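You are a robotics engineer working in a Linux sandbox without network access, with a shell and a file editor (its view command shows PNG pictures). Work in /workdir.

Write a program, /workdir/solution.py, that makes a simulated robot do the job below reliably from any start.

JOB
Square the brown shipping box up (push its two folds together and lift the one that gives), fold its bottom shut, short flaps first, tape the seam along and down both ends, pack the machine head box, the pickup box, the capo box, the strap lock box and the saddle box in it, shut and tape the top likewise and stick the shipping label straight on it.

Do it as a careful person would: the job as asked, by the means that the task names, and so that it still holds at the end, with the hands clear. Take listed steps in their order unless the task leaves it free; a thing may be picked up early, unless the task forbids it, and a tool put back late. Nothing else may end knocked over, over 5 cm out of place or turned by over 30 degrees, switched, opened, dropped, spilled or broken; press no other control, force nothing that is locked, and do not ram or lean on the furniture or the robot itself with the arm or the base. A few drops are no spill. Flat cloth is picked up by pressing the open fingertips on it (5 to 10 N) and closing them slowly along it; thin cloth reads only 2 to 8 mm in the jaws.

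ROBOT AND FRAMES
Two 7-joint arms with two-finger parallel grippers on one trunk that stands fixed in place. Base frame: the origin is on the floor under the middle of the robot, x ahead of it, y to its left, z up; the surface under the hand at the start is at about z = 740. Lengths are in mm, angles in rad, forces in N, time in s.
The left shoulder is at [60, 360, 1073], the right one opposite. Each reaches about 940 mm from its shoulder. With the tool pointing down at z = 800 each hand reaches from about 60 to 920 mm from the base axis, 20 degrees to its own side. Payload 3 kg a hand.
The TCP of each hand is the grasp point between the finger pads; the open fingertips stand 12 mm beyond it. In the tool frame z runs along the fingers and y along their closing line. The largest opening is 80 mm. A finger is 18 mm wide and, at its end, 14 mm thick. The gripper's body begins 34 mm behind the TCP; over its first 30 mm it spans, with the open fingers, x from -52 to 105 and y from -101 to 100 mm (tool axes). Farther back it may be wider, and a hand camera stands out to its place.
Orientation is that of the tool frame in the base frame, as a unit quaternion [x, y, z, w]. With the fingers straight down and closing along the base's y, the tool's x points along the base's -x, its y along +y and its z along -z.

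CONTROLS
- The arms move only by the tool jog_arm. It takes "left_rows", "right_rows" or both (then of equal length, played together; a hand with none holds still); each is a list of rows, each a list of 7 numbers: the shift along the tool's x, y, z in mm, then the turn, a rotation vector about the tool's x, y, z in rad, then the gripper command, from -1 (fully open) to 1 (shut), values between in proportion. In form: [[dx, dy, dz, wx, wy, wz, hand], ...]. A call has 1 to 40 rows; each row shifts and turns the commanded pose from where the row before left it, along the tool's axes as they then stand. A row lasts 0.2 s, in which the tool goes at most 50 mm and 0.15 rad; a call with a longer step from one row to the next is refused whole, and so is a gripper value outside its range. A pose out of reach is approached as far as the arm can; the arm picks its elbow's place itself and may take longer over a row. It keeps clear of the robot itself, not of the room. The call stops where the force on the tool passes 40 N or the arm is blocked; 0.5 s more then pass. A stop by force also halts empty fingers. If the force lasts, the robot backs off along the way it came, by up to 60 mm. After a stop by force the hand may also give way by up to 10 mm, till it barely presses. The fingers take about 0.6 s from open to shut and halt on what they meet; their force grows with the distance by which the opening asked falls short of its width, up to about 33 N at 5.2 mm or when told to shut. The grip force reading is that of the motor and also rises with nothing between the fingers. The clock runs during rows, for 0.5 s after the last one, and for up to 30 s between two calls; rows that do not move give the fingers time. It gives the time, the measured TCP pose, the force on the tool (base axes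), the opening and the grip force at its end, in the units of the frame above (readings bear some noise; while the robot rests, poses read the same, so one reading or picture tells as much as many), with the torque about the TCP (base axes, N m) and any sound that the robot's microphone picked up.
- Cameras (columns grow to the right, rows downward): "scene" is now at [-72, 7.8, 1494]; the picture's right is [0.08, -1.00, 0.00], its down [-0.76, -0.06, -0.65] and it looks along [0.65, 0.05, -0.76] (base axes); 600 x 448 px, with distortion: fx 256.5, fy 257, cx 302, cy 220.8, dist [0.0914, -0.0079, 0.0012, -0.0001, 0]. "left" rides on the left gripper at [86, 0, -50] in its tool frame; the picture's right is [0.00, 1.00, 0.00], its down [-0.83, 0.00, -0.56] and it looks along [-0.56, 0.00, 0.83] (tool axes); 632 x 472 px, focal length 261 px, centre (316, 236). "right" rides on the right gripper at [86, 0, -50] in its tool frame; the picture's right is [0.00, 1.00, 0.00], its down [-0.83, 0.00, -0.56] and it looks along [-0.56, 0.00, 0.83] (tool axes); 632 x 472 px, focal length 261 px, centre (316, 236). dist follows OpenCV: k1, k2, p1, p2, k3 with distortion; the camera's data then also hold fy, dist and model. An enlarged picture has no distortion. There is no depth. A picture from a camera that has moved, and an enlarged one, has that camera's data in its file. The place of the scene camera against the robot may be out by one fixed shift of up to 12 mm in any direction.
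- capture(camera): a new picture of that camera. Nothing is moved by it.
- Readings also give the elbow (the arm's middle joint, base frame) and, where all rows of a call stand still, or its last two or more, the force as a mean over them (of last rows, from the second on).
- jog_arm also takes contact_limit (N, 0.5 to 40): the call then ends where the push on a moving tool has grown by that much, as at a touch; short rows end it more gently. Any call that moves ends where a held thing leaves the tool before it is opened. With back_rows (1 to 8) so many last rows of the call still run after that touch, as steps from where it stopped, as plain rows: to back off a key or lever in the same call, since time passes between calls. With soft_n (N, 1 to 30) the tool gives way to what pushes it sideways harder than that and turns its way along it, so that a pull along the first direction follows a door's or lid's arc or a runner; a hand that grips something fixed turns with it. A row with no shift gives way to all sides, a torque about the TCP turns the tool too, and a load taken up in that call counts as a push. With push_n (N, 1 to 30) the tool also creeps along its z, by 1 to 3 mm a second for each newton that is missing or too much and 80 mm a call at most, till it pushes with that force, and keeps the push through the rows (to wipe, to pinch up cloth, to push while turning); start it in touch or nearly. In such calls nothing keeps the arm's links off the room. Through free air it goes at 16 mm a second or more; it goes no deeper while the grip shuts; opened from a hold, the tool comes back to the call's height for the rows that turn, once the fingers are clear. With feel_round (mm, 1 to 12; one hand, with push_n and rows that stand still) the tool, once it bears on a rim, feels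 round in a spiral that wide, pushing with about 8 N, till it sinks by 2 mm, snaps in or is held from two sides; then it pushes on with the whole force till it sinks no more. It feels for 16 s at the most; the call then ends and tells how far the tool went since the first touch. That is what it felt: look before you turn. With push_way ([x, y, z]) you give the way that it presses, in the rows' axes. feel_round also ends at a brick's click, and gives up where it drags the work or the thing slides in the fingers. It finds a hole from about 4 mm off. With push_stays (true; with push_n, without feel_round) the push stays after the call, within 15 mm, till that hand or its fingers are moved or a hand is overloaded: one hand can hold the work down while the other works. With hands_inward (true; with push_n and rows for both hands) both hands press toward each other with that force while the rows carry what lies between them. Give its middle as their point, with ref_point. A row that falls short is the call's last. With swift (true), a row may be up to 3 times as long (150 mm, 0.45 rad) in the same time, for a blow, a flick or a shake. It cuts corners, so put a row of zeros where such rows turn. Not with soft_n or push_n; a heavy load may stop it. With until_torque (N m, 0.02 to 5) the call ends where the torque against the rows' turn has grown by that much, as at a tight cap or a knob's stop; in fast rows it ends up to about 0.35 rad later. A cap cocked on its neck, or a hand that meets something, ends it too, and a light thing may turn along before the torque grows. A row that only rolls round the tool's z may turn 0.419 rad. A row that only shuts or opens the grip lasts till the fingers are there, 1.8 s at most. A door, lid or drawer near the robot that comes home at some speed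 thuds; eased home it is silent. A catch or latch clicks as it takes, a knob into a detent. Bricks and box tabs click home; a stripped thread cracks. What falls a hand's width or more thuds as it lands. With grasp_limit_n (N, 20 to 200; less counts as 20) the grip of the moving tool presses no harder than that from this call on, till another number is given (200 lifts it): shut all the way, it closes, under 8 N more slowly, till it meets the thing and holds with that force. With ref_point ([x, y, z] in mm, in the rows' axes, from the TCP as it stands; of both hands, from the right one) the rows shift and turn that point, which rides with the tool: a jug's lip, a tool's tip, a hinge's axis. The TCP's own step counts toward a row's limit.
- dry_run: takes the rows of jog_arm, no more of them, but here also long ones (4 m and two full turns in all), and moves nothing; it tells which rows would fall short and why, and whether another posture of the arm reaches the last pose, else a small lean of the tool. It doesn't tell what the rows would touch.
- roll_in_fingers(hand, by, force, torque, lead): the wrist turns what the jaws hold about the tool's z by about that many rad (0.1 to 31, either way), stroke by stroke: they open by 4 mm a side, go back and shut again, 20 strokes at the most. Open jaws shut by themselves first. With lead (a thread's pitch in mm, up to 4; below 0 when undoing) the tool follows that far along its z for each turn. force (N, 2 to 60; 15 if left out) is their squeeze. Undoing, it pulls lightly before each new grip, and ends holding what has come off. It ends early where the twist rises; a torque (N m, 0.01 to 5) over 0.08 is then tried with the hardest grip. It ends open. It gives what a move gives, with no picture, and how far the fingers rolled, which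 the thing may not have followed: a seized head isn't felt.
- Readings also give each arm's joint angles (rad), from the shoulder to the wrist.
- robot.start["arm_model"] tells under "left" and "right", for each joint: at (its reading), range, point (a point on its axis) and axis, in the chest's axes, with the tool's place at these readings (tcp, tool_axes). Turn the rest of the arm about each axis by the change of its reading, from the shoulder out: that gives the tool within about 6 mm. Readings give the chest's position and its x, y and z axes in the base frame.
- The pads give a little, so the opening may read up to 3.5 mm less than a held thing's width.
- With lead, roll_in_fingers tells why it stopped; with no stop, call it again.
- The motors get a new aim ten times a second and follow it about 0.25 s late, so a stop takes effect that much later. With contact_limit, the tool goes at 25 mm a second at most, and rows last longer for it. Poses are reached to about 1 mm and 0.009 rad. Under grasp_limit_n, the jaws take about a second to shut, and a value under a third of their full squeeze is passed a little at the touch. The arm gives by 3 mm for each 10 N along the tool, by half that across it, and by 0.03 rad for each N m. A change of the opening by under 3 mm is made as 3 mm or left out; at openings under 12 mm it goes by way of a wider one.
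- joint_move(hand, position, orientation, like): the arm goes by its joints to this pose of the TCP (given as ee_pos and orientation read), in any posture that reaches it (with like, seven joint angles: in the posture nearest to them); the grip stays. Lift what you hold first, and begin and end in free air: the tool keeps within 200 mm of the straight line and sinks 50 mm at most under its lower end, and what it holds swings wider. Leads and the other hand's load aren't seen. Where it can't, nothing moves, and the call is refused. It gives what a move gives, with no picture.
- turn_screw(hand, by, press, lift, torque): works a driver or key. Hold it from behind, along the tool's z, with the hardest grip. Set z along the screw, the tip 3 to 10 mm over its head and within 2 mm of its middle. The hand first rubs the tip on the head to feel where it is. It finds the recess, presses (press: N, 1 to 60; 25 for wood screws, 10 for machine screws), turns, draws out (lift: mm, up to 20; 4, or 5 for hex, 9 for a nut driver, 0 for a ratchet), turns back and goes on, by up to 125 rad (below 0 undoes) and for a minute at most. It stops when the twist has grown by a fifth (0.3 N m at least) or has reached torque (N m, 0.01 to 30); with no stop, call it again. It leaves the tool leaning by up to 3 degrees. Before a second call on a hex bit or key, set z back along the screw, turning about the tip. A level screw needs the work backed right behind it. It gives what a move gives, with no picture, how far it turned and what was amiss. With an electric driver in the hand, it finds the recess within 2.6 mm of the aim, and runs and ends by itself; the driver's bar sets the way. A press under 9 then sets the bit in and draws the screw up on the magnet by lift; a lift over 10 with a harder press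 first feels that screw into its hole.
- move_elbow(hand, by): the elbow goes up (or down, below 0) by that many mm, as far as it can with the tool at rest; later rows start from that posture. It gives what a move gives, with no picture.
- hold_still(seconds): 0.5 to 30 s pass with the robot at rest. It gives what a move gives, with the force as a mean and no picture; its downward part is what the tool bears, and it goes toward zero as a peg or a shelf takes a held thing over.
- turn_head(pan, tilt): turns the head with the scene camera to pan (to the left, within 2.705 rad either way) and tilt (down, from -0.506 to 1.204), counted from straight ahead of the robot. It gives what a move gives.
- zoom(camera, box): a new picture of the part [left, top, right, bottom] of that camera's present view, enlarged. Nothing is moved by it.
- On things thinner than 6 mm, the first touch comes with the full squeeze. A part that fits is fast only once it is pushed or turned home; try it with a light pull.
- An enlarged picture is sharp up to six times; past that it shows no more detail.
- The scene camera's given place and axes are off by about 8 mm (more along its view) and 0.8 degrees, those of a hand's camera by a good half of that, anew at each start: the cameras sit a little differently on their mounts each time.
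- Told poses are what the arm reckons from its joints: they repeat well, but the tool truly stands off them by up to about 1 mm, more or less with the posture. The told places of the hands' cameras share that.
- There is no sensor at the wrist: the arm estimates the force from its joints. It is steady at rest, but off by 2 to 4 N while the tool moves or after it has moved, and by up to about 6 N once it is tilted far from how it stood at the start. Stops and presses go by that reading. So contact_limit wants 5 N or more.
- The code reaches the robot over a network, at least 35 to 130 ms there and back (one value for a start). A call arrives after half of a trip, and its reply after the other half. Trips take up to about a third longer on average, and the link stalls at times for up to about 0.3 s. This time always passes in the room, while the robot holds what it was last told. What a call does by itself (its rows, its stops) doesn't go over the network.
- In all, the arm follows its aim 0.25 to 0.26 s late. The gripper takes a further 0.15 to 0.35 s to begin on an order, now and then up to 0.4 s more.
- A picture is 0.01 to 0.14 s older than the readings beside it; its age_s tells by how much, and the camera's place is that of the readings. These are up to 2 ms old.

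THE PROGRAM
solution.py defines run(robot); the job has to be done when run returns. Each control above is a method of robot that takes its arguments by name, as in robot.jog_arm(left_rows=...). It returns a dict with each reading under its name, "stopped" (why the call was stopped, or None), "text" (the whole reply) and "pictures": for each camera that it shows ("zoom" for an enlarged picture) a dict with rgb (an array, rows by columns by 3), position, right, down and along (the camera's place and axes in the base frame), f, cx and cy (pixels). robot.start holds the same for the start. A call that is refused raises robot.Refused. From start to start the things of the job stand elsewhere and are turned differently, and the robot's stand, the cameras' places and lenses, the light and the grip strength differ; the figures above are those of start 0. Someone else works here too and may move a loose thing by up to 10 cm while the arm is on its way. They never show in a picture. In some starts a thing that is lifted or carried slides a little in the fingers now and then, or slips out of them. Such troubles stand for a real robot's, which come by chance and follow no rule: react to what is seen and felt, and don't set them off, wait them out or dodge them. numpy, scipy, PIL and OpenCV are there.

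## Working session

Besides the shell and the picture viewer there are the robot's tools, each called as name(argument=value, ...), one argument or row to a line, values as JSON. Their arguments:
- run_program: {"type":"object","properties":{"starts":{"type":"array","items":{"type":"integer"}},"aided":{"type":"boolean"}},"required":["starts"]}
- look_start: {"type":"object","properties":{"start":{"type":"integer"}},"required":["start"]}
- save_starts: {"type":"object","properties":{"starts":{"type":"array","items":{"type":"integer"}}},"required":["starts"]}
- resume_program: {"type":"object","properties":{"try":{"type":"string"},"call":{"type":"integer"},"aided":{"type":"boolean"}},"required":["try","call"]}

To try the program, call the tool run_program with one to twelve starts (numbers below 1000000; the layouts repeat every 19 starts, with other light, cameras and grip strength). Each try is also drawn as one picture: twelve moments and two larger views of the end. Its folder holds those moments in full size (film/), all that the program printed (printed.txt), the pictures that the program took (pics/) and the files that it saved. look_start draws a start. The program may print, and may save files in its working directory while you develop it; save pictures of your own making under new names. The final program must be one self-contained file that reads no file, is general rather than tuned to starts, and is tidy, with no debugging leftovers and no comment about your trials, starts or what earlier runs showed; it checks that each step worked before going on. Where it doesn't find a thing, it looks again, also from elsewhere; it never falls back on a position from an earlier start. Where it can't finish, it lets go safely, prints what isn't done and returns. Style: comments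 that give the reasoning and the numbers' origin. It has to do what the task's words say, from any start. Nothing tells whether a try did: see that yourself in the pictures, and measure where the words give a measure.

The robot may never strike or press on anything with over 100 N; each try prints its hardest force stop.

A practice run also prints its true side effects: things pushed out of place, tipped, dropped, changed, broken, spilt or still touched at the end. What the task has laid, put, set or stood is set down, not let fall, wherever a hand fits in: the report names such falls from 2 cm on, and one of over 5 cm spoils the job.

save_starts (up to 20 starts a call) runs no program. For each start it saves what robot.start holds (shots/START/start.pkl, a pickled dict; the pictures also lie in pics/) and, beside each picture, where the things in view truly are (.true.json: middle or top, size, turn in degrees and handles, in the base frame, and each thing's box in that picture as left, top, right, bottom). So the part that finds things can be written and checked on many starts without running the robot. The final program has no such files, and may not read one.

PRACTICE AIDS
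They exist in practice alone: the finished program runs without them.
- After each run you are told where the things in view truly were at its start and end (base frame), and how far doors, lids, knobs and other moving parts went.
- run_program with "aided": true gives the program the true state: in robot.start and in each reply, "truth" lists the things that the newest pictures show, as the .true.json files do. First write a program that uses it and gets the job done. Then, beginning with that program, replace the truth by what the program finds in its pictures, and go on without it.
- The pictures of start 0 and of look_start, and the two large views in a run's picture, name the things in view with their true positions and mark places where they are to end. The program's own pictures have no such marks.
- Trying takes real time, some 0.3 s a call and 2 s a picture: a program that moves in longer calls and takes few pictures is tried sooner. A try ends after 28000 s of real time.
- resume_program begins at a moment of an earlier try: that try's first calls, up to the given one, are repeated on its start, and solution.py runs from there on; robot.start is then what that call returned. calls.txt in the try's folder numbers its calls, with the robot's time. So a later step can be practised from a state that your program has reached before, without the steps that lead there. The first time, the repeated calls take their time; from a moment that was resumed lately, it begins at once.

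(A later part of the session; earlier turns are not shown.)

```bash
cd /workdir && cat src/f_moves.py
```

```text
# ---------------------------------------------------------------- the hands' paths
# Each function gives a plan in the frame of the thing that is worked on. Its first phase is where
# the hands wait in free air while the thing is looked at once more.

TIP_EDGE = np.array([-FINGER_HALF_WIDTH, 0, TIP])   # the fingertips' edge on the side away from the camera
END, SIDE = HALF_LONG + BOARD, HALF_SHORT + BOARD    # the outer faces of the carton's walls


def both(pairs):
    return {"left": [pair[0] for pair in pairs], "right": [pair[1] for pair in pairs]}


def squaring(offset):
    """Pushes the flat carton's folds together and lifts the right one; offset is along the folds.

    The left fingers lean outwards so that their fold cannot climb, the right ones inwards so that
    theirs does. The pushes are overlaps: the arms give, and 15 mm in all make the 17 N that open it.
    """
    def pair(shear, left_push, right_push, up=0.0, shift=0.0):
        lean = np.interp(shear, [40, 90], [10, 40])
        # As the left wall rises it meets the corners of the left hand's block, and the carton shifts.
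        gap = max(0, BOARD * sin(shear - 6) - 0.5,
                  *((x * sin(shear) - z * cos(shear) + BOARD) / sin(shear) for x, z in ((36.8, 61), (32.9, 98))))
        shift = max(shift, gap)
        fold = (np.array([shift + 2 * HALF_LONG - right_push, offset, BOARD + up]) + 2 * HALF_SHORT * slope(shear)
                + BOARD * max(sin(lean), cos(shear - 90 - lean)) * slope(lean))
        return (tool_at((shift - gap + left_push, offset, 3.4 + up), frame(-slope(96), -X), TIP_EDGE),
                tool_at(fold, frame(-slope(90 + lean), slope(lean)), TIP_EDGE - 7 * Z))

    start = [(2, -2), (2, 0), (2, 2), (2, 4), (3, 4), (4, 4), (5, 4), (6, 4), (6, 6), (6, 8), (6, 9), (6, 9)]
    rise = [(a, np.interp(a, [6, 20, 45], [9, 3, 1.5])) for a in [*range(8, 20, 2), *range(20, 102, 3)]]
    # While the right finger bears down on it, the carton cannot slide back: it does so as it gets flat.
    back = [pair(a, 0, np.interp(a, [35, 45, 101], [-8, -1, -2]), shift=np.interp(a, [36, 65], [0, 42]))
            for a in range(96, 34, -4)]
    return [both([pair(2, -6, -6, 110)]), both([pair(2, -6, -6, 45)]), both([pair(2, -6, -6)]),
            both([pair(a, push, push) for a, push in start + rise]),
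            both(back + [(shifted(back[-1][0], 120 * Z), shifted(back[-1][1], 60 * Z + 20 * X))])]


def standing_up(shear, pitch, yaw, side):
    """Takes the lying carton by its upper long flap and stands it on its top flaps, where it lay.

    The hand is pitched where its body, 100 to either side, would otherwise meet the bench.
    """
    high = BOARD + 2 * HALF_SHORT * sin(shear)
    start = np.array([HALF_LONG + 2 * HALF_SHORT * cos(shear), -WALL / 2, high])
    end = np.array([HALF_LONG + 2 * HALF_SHORT * cos(shear), HALF_SHORT * sin(shear), BOTTOM_RIM + 0.5])
    # 20 mm deep on the flap, and towards the carton's centre of mass.
    grip = (np.array([-58 * cos(shear), 20 - FLAP, BOARD / 2]), rot(Z, yaw) @ frame(Y, side * X))

    def held(crease, angle):
        return compose((crease, rot(X, -angle)), grip)

    turned = []
    for angle in steps(pitch, 90, 12):
        share = (angle - pitch) / (90 - pitch)
        crease = start + (end - start) * share
        crease[2] = BOTTOM_RIM * sin(angle) + high * cos(angle) + 10   # the lowest edge just clears the bench
        turned.append(held(crease, angle))
    grasp, stood = held(start - 0.6 * pitch * Z, pitch), held(end, 90)
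    before = shifted(grasp, -55 * rot(Z, yaw) @ Y)
    return [{"right": poses} for poses in ([before], [grasp], turned, [stood], [shifted(stood, 70 * Z)])]


def overbending(rim, shear, beyond, goal, sides):
    """Holds the standing carton by both short flaps, racks it past square and sets it down square.

    The creases spring back by about half of what they were bent, so only that makes them rest square.
    """
    def pair(pose, angle, up):
        along = rot(Z, angle) @ X
        return [compose(pose, (end * (HALF_LONG * X + BOARD / 2 * np.cross(along, Z))
                               + (rim - BOARD + FLAP - 22 + up) * Z, frame(-Z, end * side * along)))
                for end, side in zip((-1, 1), sides)]

    racked = [pair(ORIGIN, angle, 6) for angle in steps(shear, beyond, 20)]
    racked += [pair(between(ORIGIN, goal, share), beyond + (90 - beyond) * share, 6) for share in steps(0, 1, 0.25)]
    return [both([pair(ORIGIN, shear, 90)]), both([pair(ORIGIN, shear, 0)]), both(racked),
            both([pair(goal, 90, 0)]), both([pair(goal, 90, 70)])]


def on_flap(crease, out, angle, along, off=BOARD):
    """A point of a flap folded in by angle: along from its crease, and off its inner face."""
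    return crease + along * (cos(angle) * Z - sin(angle) * out) + off * (cos(angle) * out + sin(angle) * Z)


def end_grip(rim, angle, side, back=0.0):
    """The right hand on the end of the near long flap, its fingers along the crease."""
    crease = np.array([HALF_LONG - 13, -HALF_SHORT, rim])
    way = on_flap(0, -Y, angle, 1, 0)
    R = frame(-cos(15) * X - sin(15) * way, side * way)
    return on_flap(crease, -Y, angle, 55, BOARD / 2) - back * R[:, 2], R


def folding_short(rim, side):
    """Folds both short flaps, then the near long one over them.

    The carton is too light to stand against a crease, so one hand always holds it: the left grips its
    flap while the right folds the other, whose body then stands before the long flaps' ends as a stop.
    The left flap is first bent a little way in: between the long flaps it keeps the walls from racking.
    """
    left_crease, right_crease = (np.array([end * HALF_LONG, 0, rim - BOARD]) for end in (-1, 1))
    # At this lean the left hand fits between the upright long flaps and leaves the near one room to fold.
    leaning = frame(-sin(24) * Y - cos(24) * Z, -Y)

    def left(x, height):
        return tool_at((x, 4, rim + height), leaning, TIP_EDGE)

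    def hook(angle):   # with the inner face of one open finger
        x, _, z = on_flap(left_crease, -X, angle, 72)
        return left(x + 40, z - rim)

    def push(angle, off=BOARD):   # at most 32 in from the crease, or the hand's body meets the long flaps
        R = frame(-slope(20), side * Z)
        point = on_flap(right_crease, X, angle, min(65, 32 / max(sin(angle), 0.1)), off)
        return tool_at(point, R, [-side * FINGER_HALF_WIDTH * np.sign(angle - 20.1), 0, TIP])

    held = left(-HALF_LONG - BOARD / 2, 52)
    return [{"left": [shifted(held, 98 * Z)], "right": [push(0, 60)]},
            {"left": [held], "right": [push(0, 12)]},
            {"left": [compose((left_crease, rot(Y, angle)), shifted(held, -left_crease)) for angle in steps(0, 26, 6)]},
            {"right": [push(angle) for angle in steps(0, 92, 6)]},
            {"left": [hook(angle) for angle in steps(8, 48, 8)] + [left(-2, 20), left(0, -3)]},
            {"right": [shifted(push(92), 12 * Z), shifted(push(92), 30 * Z + 75 * X), end_grip(rim, 0, side, 55)]},
            {"right": [end_grip(rim, 0, side)]},
            {"right": [end_grip(rim, angle, side) for angle in steps(0, 58, 8)]},
            {"left": [left(0, 140)]}]


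def holder(rim, x, y, height, outward=-X, lean=30):
    """The left hand's open fingers on the shut flaps; it leans outward, away from the other hand."""
    R = frame(-sin(lean) * outward - cos(lean) * Z, outward)
    return tool_at((x, y, rim + BOARD + height), R, TIP_EDGE * [-1, 1, 1])


def folding_long(rim, side):
    """Hooks the far long flap while the right hand holds the near one, then presses both flat.

    The pads bear little twist, so this is done close to the holding hand. Left alone, the flaps
    spring back about half way.
    """
    def at(y, height):
        return holder(rim, 56, y, height, lean=15)

    def hook(angle, off=BOARD, up=0.0):
        _, y, z = on_flap(np.array([0, HALF_SHORT, -BOARD]), Y, angle, 75, off)
        return at(y - 40, z + up)

    return [Afresh(left=[hook(0, 16, 50)]), {"left": [hook(0, 16)]},
            {"left": [hook(angle) for angle in steps(0, 46, 8)] + [at(0, 26)]},
            {"right": [end_grip(rim, 58, side, 55)]},
            {"left": [at(0, 8), at(0, -6)]}, {"left": [at(0, 90)]}]


def holding(rim):
    """Holds both long flaps down near the end where the taping finishes; the camera hangs beyond them.

    The arm gives by 0.4 mm for each N, so the hand bears down with about 22 N.
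    """
    return [{"left": [holder(rim, -66, 0, height) for height in heights]} for heights in ([90], [10, -9])]


def holding_aside(rim, x, lean):
    """Once the tape has caught both flaps, the left hand holds the carton from the far side of the gun's way."""
    return [Afresh(left=[holder(rim, x, 100, 60, Y, lean)]), {"left": [holder(rim, x, 66, h, Y, lean) for h in (10, -9)]}]


# The hand on the gun's handle. The pads alone cannot bear the gun's nose; at this pitch the handle's
# end comes to lie under the hand's block.
GUN_GRIP = (np.array([-188.5, 33.0, -4.0]), rot(Y, -26) @ frame(-Z, X))
GUN_BALLS = ((0, 0, 0, 30), (-105.5, 59, 0, 62), (-46, 25, 0, 38), (-236, 33, 0, 20), (-281, 33, 0, 20))
HANDLE_WIDTH = 22.0


NEAR_RAKE, FAR_RAKE, CUT_RAKE = 28, -66, -39
TAPE_END = 58.0   # the leaflet shows the tape a good half of the way down the end walls
WALL_GIVE, TOP_GIVE = 7.0, 4.0   # how far arm and grip give when the roller presses on a wall and on the top


def taping(rim, grip, felt):
    """Runs the gun up the carton's right end, along the seam and down its left end, and cuts the tape.

    felt shifts the gun's path to where touch has found the carton. The roller goes round the edges with
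    a few mm to spare, as it would jam on the boards' steps. rake is the nose's lead over the handle.
    """
    high = rim + BOARD

    def gun(point, rake, part=np.zeros(3)):
        return compose(tool_at(point + felt, rot(Y, rake) @ np.column_stack([-Z, X, -Y]), part), grip)

    def edge(end, angle, out, rake):
        return gun(np.array([end * END, 0, high]) + (ROLLER + out) * slope(angle), rake)

    def wall(end, down, out, rake):
        return gun(np.array([end * (END + ROLLER + out), 0, high - down]), rake)

    def seam(x, out, rake):
        return gun(np.array([x, 0, high + ROLLER + out]), rake)

    return [{"right": [wall(1, TAPE_END, 40, NEAR_RAKE)]},
            {"right": [wall(1, TAPE_END, 6, NEAR_RAKE)]},
            {"right": [wall(1, 5, -WALL_GIVE - 4, NEAR_RAKE), edge(1, 20, -3, 23), edge(1, 45, 2, 16), edge(1, 70, 4, 10),
                       edge(1, 90, 4, 5), seam(END - 14, 4, -4)]},
            {"right": [seam(END - 60, -TOP_GIVE, -4)]},
            {"right": [seam(0, -TOP_GIVE, -20), seam(15 - END, -TOP_GIVE, -35)]},
            {"right": [seam(4 - END, -TOP_GIVE, -40), edge(-1, 110, 0, -45), edge(-1, 135, 2, -52),
                       edge(-1, 160, 2, -59), wall(-1, 5, 0, FAR_RAKE), wall(-1, 11, -6, FAR_RAKE)]},
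            {"right": [wall(-1, TAPE_END, -12, FAR_RAKE)]},
            {"right": [wall(-1, TAPE_END, -7, -50), wall(-1, TAPE_END, -4, CUT_RAKE)]},
            {"right": [wall(-1, TAPE_END, 50, CUT_RAKE)]}]


def fetching_gun(grip):
    return [{"right": [shifted(grip, up * Z)]} for up in (130, 40, 0, 140)]


def flipping(yaw):
    """Clamps the carton's long walls between the open fingertips and turns it end over end.

    The fingertips only have friction within 8 degrees of square to the wall. So they first close pitched,
    at a yaw to the carton at which both arms reach, and it slides into line between them. They then clamp
    as near the open end as the hands' cameras allow, so that the wrists clear the bench when it is over.
    """
    low, high = 109.0, BOTTOM_RIM + BOARD
    askew = (SIDE + 56 * abs(sin(yaw))) / cos(yaw) - SIDE   # the open fingertips reach 56 to either side

    def pair(angle, gap, up, pitch=7):
        roll, pitch = rot(Y, angle), pitch * cos(angle) * abs(cos(angle))
        centre = (END * sin(angle) + max(low * cos(angle), (low - high) * cos(angle)) + up) * Z
        return [compose(spot((0, 0, 0), yaw),
                        tool_at(centre + out * (SIDE + gap + FINGER_HALF_WIDTH * abs(sin(pitch))),
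                                roll @ frame(-cos(pitch) * out - sin(pitch) * Z, -Z), TIP * Z)) for out in (Y, -Y)]

    return [both([pair(0, askew + 22, 70, 25)]), both([pair(0, askew + 10, 20, 25)]),
            both([pair(0, -1.5, 20, 25), pair(0, 5, 20, 25)]), both([pair(0, 5, 0)]), both([pair(0, -5, 0)]),
            both([pair(angle, -5, 14) for angle in steps(0, 180, 8)]), both([pair(180, -5, -1)]),
            both([pair(180, 10, -1), pair(180, 22, 50)])]


def goods_grip(name, side, pitch=0.0):
    """The hand across a small box's width, at most 45 from the end that will face the carton's wall.

    The TCP is level with its top: only so shallow a grip keeps the wrist above the carton's flaps.
    """
    length, _, height, _ = GOODS[name]
    return (np.array([side * min(0, 45 - length / 2), 0, height - abs(pitch) / 8]),
            rot(Y, pitch) @ frame(-Z, side * X))


def picking(hand, grip, yaw=0.0):
    """Comes down on a small box, or sets it down. At a yaw, the box swings into line as the jaws shut."""
    p, R = grip[0], rot(Z, yaw) @ grip[1]
    return [{hand: [(p + by, R)]} for by in (70 * Z - 40 * R[:, 2], 30 * Z, 0 * Z, 60 * Z)]


def stowing(name, hand, end, floor, side, lean):
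    """Lowers a small box into the carton: onto the pile in the middle, or towards one end (end = +-1).

    The hand only fits in with its body along the seam, and then has 11 mm of play that way, and more as
    it leans. So it leans to set a box down off the middle, leans the other way to get the shut fingers
    behind it, and shoves it to the end by opening them.
    """
    _, width, height, _ = GOODS[name]

    def at(lean, z, x=None):
        x = np.sign(lean) * (11 if end else -6) + 0.75 * lean if x is None else x
        return np.array([x, -28 * side, z]), frame(-slope(90 + lean), side * Y)

    down = floor + height * cos(lean) + width / 2 * abs(sin(lean))
    above = TOP_RIM + FLAP + height + 20
    phases = [[at(lean, z)] for z in (above, down + 12, down)]
    if end:
        over, low, back = floor + height + TIP + 12, floor + height + 3, lean - end * 22
        phases += [[at(lean, over), at(0, over), at(back, over)],
                   [at(back, low + 2), at(0, low, -end * 11)], [at(0, low, end * 5)]]
    return [{hand: poses} for poses in phases + [[at(0 if end else lean, above)]]]


def fingertips(point, pitch, way=X, side=1):
    """The hand pointing along way, pitched down, with its fingers one over the other."""
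    return tool_at(point, frame(cos(pitch) * way - sin(pitch) * Z, side * np.cross(Z, way)), TIP * Z)


def peeling(side):
    """Pinches the label's free end and peels it up and forward off the feeder.

    At 60 degrees the hand's body clears the bench. The jaws shut where the end comes to be
    as it bends up about the feeder's edge.
    """
    edge = (STRIP - LABEL_HALF[0]) * X
    under, pinch = fingertips(edge - 14 * X, 60, side=side), fingertips(edge + 6 * slope(30) + 12 * slope(120), 60, side=side)
    off = [fingertips(edge + peeled * X + (peeled + 14) * slope(180 - angle), 60, side=side)
           for peeled, angle in ((5, 55), (30, 55), (60, 60), (90, 60))]
    return [{"right": poses} for poses in ([shifted(under, 70 * Z - 40 * X)], [shifted(under, -40 * X), under],
                                           [pinch], off + [shifted(off[-1], 60 * Z)])]


def laying(way, side):
    """Sets the hanging label's far edge on the carton and lowers it strip by strip, drawing back along -way."""
    top = (TOP_RIM + BOARD + 0.4) * Z

    def held(angles, pitch, up=0.0):
        bend = top + LABEL_HALF[0] * way + up * Z - sum(STRIP * (cos(a) * way - sin(a) * Z) for a in angles)
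        return fingertips(bend - 13 * (cos(pitch) * way - sin(pitch) * Z), pitch, way, side)

    hanging = (56, 59, 60)
    laid = [held(hanging, 50), held((52, 42, 30), 55), held((45, 25, 0), 60), held((30, 0, 0), 62), held((14, 0, 0), 65)]
    away = [shifted(laid[-1], by) for by in (-8 * way - 3 * Z, -35 * way + 3 * Z, -45 * way + 70 * Z)]
    return [{"right": poses} for poses in ([held(hanging, 50, 70)], [held(hanging, 50, 8)], laid, away)]


def dabbing(way, side):
    """Presses each strip of the label down with the open fingertips."""
    def at(strip, up):
        return tool_at(strip * STRIP * way + (TOP_RIM + BOARD + up) * Z, frame(-Z, side * way), TIP * Z)

    dabs = [at(strip, up) for strip in (1.5, 0.5, -0.5, -1.5) for up in (8, -3, -3, 8)]
    return [{"right": [at(1.5, 70)]}, {"right": dabs[:1]}, {"right": dabs}, {"right": [at(-1.5, 70)]}]
```

```bash
cd /workdir && cat src/g_job.py
```

```text
# ---------------------------------------------------------------- the job

# Both arms reach the carton's ends and the gun's whole run only near this place, and with the seam
# about at the heading that best_heading gives. The clamp that turns it over needs a flatter one.
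BEST_PLACE = np.array([515.0, 45.0, TABLE])
FLIP_HEADINGS = (-34, -38, -30, -26, -22)
HOLDS = ((0, 40), (-40, 40), (40, 40), (0, 30), (0, 55))   # where, and at what lean, the carton is held aside


def best_heading(point):
    return -46 - 0.09 * (point[0] - BEST_PLACE[0])


def folding(rim, side):
    return folding_short(rim, side) + folding_long(rim, side)


def taping_held(rim, grip, felt, hold):
    """The gun's run together with the left hand's two holds."""
    (before, *run), (over, down) = taping(rim, grip, felt), holding(rim)
    return [{**over, **before}, down, *run[:3], over, *holding_aside(rim, *hold), *run[3:]]


class Job:
    """The steps of the job. Each looks again just before it touches, and checks what it has done."""

    def __init__(self, robot):
        self.rig = Rig(robot)
        self.sight = Sight(self.rig)
        self.things = self.rig.room.things
        self.shear = 2.0

    def where(self, name):
        return self.things[name][0]

    def expect(self, name, pose=None, solids=None):
        """Notes what a step should have made of a thing; the next look starts from that."""
        self.things[name] = (pose or self.where(name), solids or self.things[name][1])

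    def carry(self, hand, grip=None, balls=()):
        """Tells the planner what a hand holds: balls in the frame in which the tool's pose is grip."""
        self.rig.planner.arms[hand].load = [(*local(grip, ball[:3]), ball[3]) for ball in balls]

    def approach(self, name, plan, keys, jaws, **terms):
        """Brings the hands before a thing for the best of the plans plan(*key), and looks at it from there.

        If the thing has been moved meanwhile, this starts over. Returns the key and the phases.
        """
        for _ in range(4):
            before = self.where(name)
            key = self.rig.ready({key: within(before, plan(*key)) for key in keys}, jaws, [name], **terms)
            self.sight.look(name)
            shift, turn = apart(before, self.where(name))
            if shift < 15 and turn < 6:
                return key, within(self.where(name), plan(*key))
        raise Failed(f"the {name} does not stay in its place")

    def reserve_at(self, pose, rim):
        """The least that the arms would have to spare in shutting the carton there, and in turning it over."""
        rig, saved = self.rig, dict(self.things)

        def best(plans, jaws):
            return rig.select({k: within(pose, plan) for k, plan in enumerate(plans)}, jaws, [CARTON])[0]

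        self.expect(CARTON, pose, standing_carton(rim))
        reserve = best([folding(rim, side) for side in (-1, 1)], {"left": 50, "right": 0})
        self.expect(CARTON, pose, standing_carton(rim, upper=SHUT))
        if reserve > -1 and rim == BOTTOM_RIM:
            reserve = min(reserve, best([flipping(goal - heading(pose[1][:, 0])) for goal in FLIP_HEADINGS],
                                        {"left": 80, "right": 80}))
        if reserve > -1:
            del self.things[TAPE_GUN]
            self.carry("right", GUN_GRIP, GUN_BALLS)
            reserve = min(reserve, best([taping_held(rim, GUN_GRIP, np.zeros(3), hold) for hold in HOLDS],
                                        {"left": 80, "right": HANDLE_WIDTH}))
            self.carry("right")
        self.things.update(saved)
        return reserve

    def work_place(self, rim):
        """A free place for the carton at which the arms can shut it."""
        ranked = []
        for point in grid(BEST_PLACE, 120):
            for turn in (0, -5, 5):
                pose = spot(point, best_heading(point) + turn)
                space = self.rig.room.space(pose, (END, SIDE), [CARTON])
                if space > 25:   # the carton's corners sweep that much when it is turned; a hand wants 80
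                    ranked.append((np.linalg.norm(point - BEST_PLACE) + 3 * abs(turn) + max(0, 80 - space), pose))
        best = (-1, None)
        for _, pose in sorted(ranked, key=lambda r: r[0])[:40]:
            best = max(best, (self.reserve_at(pose, rim), pose), key=lambda b: b[0])
            if best[0] > 0.2:
                break
        if best[1] is None:
            raise Failed("there is no free place at which the arms can shut the carton")
        return best[1]

    # ---- the carton

    def open_carton(self):
        rig = self.rig
        _, (over, near, down, push, away) = self.approach(
            CARTON, squaring, [(0,), (-25,), (25,)], {"left": 40, "right": 10})
        rig.move(chain([over, near]))
        rig.move(down, contact_limit=12)
        rig.move(push)
        rig.move(away)
        self.shear = self.sight.look(CARTON, lying_carton, 30.0)
        if self.shear < 15:
            raise Failed(f"the carton's walls only opened by {self.shear:.0f} degrees")

    def stand_bottom_up(self):
        rig = self.rig
        keys = [(pitch, yaw, side) for pitch in (20, 30) for yaw, side in ((0, 1), (0, -1), (20, 1), (-20, -1))]
        _, (before, grasp, turned, stood, away) = self.approach(
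            CARTON, lambda *key: standing_up(self.shear, *key), keys, {"right": 60})
        rig.move(chain([before, grasp]), step=25)
        if not rig.take({"right": BOARD}):
            raise Failed("the flap is not in the fingers")
        rig.move(turned, step=20, turn=0.08)
        rig.move(stood, step=5)
        rig.grip({"right": 30})
        rig.move(away)
        self.expect(CARTON, compose(self.where(CARTON), spot((HALF_LONG + HALF_SHORT * cos(self.shear), 0, 0))))
        self.shear = self.sight.look(CARTON, lambda shear: standing_carton(BOTTOM_RIM, shear), self.shear)

    def set_square(self, rim, beyond):
        rig, work = self.rig, self.work_place(rim)
        _, (over, down, racked, stood, away) = self.approach(
            CARTON, lambda *sides: overbending(rim, self.shear, beyond, compose(inverse(self.where(CARTON)), work), sides),
            [(1, 1), (1, -1), (-1, 1), (-1, -1)], {"left": 50, "right": 50})
        rig.move(chain([over, down]), step=25)
        if not rig.take({"left": BOARD, "right": BOARD}):
            raise Failed("the short flaps are not in the fingers")
        rig.move(racked, step=20, turn=0.1)
        rig.move(stood)
        rig.grip({"left": 40, "right": 40})
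        rig.move(away)
        self.expect(CARTON, work)
        self.shear = self.sight.look(CARTON, lambda shear: standing_carton(rim, shear), 90.0)

    def fold_flaps(self, rim):
        """Folds the upper end's flaps, the short ones first."""
        rig = self.rig
        _, (over, down, bend, push, hook, across, inward, roll, lift, *rest) = self.approach(
            CARTON, lambda side: folding(rim, side), [(-1,), (1,)], {"left": 50, "right": 0})
        rig.move(chain([over, down]), step=25)
        if not rig.take({"left": BOARD}):
            raise Failed("the short flap is not in the fingers")
        rig.move(bend, step=8, turn=0.06)
        rig.move(push, step=8)
        rig.grip({"left": 80})
        rig.move(hook, step=10)
        rig.move(across, step=25, jaws={"right": 40})
        rig.move(inward, step=15)
        if not rig.take({"right": BOARD}):
            raise Failed("the long flap is not in the fingers")
        rig.move(roll, step=10, turn=0.06)
        rig.move(lift, step=25)
        self.expect(CARTON, solids=standing_carton(rim, upper=(85, 85, 0, 0)))
        rig.ready({0: rest}, {}, [CARTON], stay=["right"])
        _, down, hook, leave, flat, away = rest
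        rig.move(down, step=20)
        rig.move(hook, step=8)
        rig.grip({"right": 12})
        rig.move(leave, step=15)
        rig.move(flat, step=10, last=GENTLY)
        rig.move(away, step=20)
        self.expect(CARTON, solids=standing_carton(rim, upper=AJAR))

    def turn_over(self):
        rig = self.rig
        now = heading(self.where(CARTON)[1][:, 0])
        (yaw,), (over, near, align, level, clamp, turned, down, away) = self.approach(
            CARTON, flipping, [(goal - now,) for goal in FLIP_HEADINGS], {"left": 80, "right": 80})
        rig.move(chain([over, near]), step=20)
        rig.move(align, step=4)
        rig.move(level, step=10)
        rig.move(clamp, step=4)
        rig.move(turned, step=20, turn=0.1)
        rig.move(down, step=5)
        rig.move(away, step=10)
        self.expect(CARTON, compose(self.where(CARTON), spot((0, 0, 0), yaw)), standing_carton(TOP_RIM))
        self.shear = 90.0
        self.sight.look(CARTON)

    # ---- the tape

    def take_gun(self):
        rig = self.rig
        _, (over, near, down, lift) = self.approach(TAPE_GUN, lambda: fetching_gun(GUN_GRIP), [()], {"right": 50})
        rig.move(chain([over, near]))
        rig.move(down, contact_limit=12)
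        if not rig.take({"right": HANDLE_WIDTH}):
            raise Failed("the tape gun is not in the fingers")
        self.gun_place = self.things.pop(TAPE_GUN)[0]
        self.carry("right", GUN_GRIP, GUN_BALLS)
        rig.move(lift, step=20)

    def put_gun_back(self, grip):
        rig = self.rig
        over, near, down, lift = phases = within(self.gun_place, fetching_gun(grip))
        rig.ready({0: phases}, {})
        rig.move(near, step=25)
        rig.move(down, step=8)
        rig.grip({"right": 50})
        self.carry("right")
        self.things[TAPE_GUN] = (self.gun_place, GUN)
        rig.move(lift)

    def tape_seam(self, rim):
        rig = self.rig
        self.take_gun()
        felt = np.zeros(3)
        hold, (over, down, *_) = self.approach(
            CARTON, lambda *hold: taping_held(rim, GUN_GRIP, felt, hold), HOLDS, {"left": 80})
        carton, grip = self.where(CARTON), self.sight.held(TAPE_GUN, "right", GUN, GUN_GRIP)

        def go(phase, step):
            rig.move(within(carton, taping(rim, grip, felt))[phase], step=step, turn=0.08)

        def feel(way, force, expected):
            felt[:] += (rig.press("right", carton[1] @ way, force, expected + 10) - expected) * way

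        rig.move(chain([over, down]), step=12, last=GENTLY)
        self.expect(CARTON, solids=standing_carton(rim, upper=SHUT))
        go(1, 10)
        feel(-X, 4.5, 6 + WALL_GIVE)
        go(2, 5)
        feel(-Z, 10, 4 + TOP_GIVE)
        go(3, 6)
        rig.move({"left": over["left"]}, step=25)
        plans = {key: within(carton, taping_held(rim, grip, felt, key))[6:] for key in (hold, *HOLDS)}
        over, down, *_ = plans[rig.ready(plans, {}, [CARTON], stay=["right"])]
        rig.move(down, step=15, last=GENTLY)
        go(4, 10)
        go(5, 5)
        go(6, 5)
        rig.heard = ""
        go(7, 4)
        for _ in range(5):   # the blade has to bear on the wall
            if "snap" not in rig.heard:
                rig.move({"right": [shifted(rig.aim["right"], 3 * carton[1][:, 0])] * 2})
        go(8, 8)
        rig.move(over)
        self.put_gun_back(grip)

    # ---- the goods

    def pick(self, name):
        """Takes a small box up, with the hand upright if it can be. Returns the hand, its grip and its pitch."""
        rig, (length, width, height, _) = self.rig, GOODS[name]
        keys = [(hand, side, pitch, yaw) for pitch in (0, 15, -15, 30, -30, 45, -45) for yaw in (0, 22, -22)
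                for hand in HANDS for side in (1, -1)]
        (hand, side, pitch, yaw), (over, near, down, lift) = self.approach(
            name, lambda hand, side, pitch, yaw: picking(hand, goods_grip(name, side, pitch), yaw), keys,
            {hand: min(80, width + 30) for hand in HANDS})
        rig.move(chain([over, near]))
        rig.move(down, contact_limit=8)
        if not rig.take({hand: width}, 20):
            raise Failed(f"the {name} is not in the fingers")
        del self.things[name]
        grip = goods_grip(name, side, pitch)
        self.carry(hand, grip, [(x, 0, height / 2, 32) for x in (25 - length / 2, 0, length / 2 - 25)])
        rig.move(lift, step=25)
        return hand, grip, pitch

    def set_down(self, name, hand, grip):
        """Puts the held box at a free place where the hand can take it upright."""
        rig, (length, width, _, _) = self.rig, GOODS[name]
        now = compose(rig.aim[hand], inverse(grip))
        handy = np.array([550, 300 if hand == "left" else -100, TABLE])
        places = [spot(point, heading(now[1][:, 0]) + turn) for point in grid(handy, 200) for turn in (0, 45, -45)]
        places = sorted(places, key=lambda pose: np.linalg.norm(pose[0] - handy) / 4
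                        - min(100, rig.room.space(pose, (length / 2, width / 2), [])))[:60]
        upright = picking(hand, goods_grip(name, np.sign(grip[1][0, 0])))
        key = rig.ready({k: within(pose, picking(hand, grip) + upright[:3]) for k, pose in enumerate(places)}, {})
        _, near, down, lift = within(places[key], picking(hand, grip))
        rig.move(near, step=25)
        rig.move(down, step=4, contact_limit=6, may_stop=True)
        rig.grip({hand: width + 20})
        self.carry(hand)
        rig.move(lift, step=25)
        self.things[name] = (places[key], goods_solids(name))

    def pack(self, name, end, floor):
        rig, width = self.rig, GOODS[name][1]
        hand, grip, pitch = self.pick(name)
        if pitch:   # only an upright hand fits into the carton
            self.set_down(name, hand, grip)
            hand, grip, pitch = self.pick(name)
        leans = [end * lean for lean in (11, 6, 16)] if end else (0, 8, -8)
        keys = [(side, lean) for lean in leans for side in (1, -1)]
        _, (over, near, down, *shove, away) = self.approach(
            CARTON, lambda *key: stowing(name, hand, end, floor, *key), keys, {})
        rig.move(chain([over, near]), step=15)
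        rig.move(down, step=4, contact_limit=5, may_stop=True)
        rig.grip({hand: width + 10})
        self.carry(hand)
        if end:
            rig.move(shove[0], step=15)
            rig.grip({hand: 0})
            rig.move(shove[1], step=6)
            rig.grip({hand: 80})
            rig.move(shove[2], step=6)
            rig.grip({hand: 50})
        rig.move(away, step=25)

    # ---- the label

    def stick_label(self):
        rig = self.rig
        _, (over, under, pinch, peel) = self.approach(SHIPPING_LABEL, peeling, [(1,), (-1,)], {"right": 40})
        rig.move(chain([over, under]), step=20)
        rig.move(pinch, step=4, jaws={"right": 20})
        rig.grip({"right": 12})
        rig.grip({"right": 0})
        rig.move(peel, step=5)
        self.expect(SHIPPING_LABEL, solids=LABEL[1:])
        self.carry("right", ORIGIN, [(0, 0, 60, 55), (0, 0, 95, 50)])
        keys = [(yaw, side) for yaw in (0, 180, 90, -90) for side in (1, -1)]
        (yaw, _), (over, near, laid, away) = self.approach(
            CARTON, lambda yaw, side: laying(rot(Z, yaw) @ X, side), keys, {})
        rig.move(chain([over, near]), step=15)
        rig.move(laid, step=4, turn=0.05)
        rig.grip({"right": 20})
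        self.carry("right")
        rig.move(away, step=6)
        _, (over, near, dabs, away) = self.approach(
            CARTON, lambda side: dabbing(rot(Z, yaw) @ X, side), [(1,), (-1,)], {"right": 40})
        rig.move(chain([over, near]))
        rig.move(dabs, step=12)
        rig.move(away)

    def steps(self):
        """The job as (what is done, method, arguments)."""
        # The two large boxes go to the carton's ends, on its short flaps; the others are piled up between them.
        packing, pile = [], BOARD
        for name, end in zip(GOODS, (-1, 1, 0, 0, 0)):
            packing.append((f"pack the {name}", self.pack, name, end, 2 * BOARD if end else pile))
            pile += 0 if end else GOODS[name][2]
        return [("find the things", self.sight.survey),
                ("open the flat carton", self.open_carton),
                ("stand it bottom up", self.stand_bottom_up),
                ("set it square", self.set_square, BOTTOM_RIM, 134),
                ("fold its bottom shut", self.fold_flaps, BOTTOM_RIM),
                ("tape its bottom", self.tape_seam, BOTTOM_RIM),
                ("turn it over", self.turn_over),
                ("set it back in its place", self.set_square, TOP_RIM, 90),
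                *packing,
                ("fold its top shut", self.fold_flaps, TOP_RIM),
                ("tape its top", self.tape_seam, TOP_RIM),
                ("stick the label on", self.stick_label)]
```

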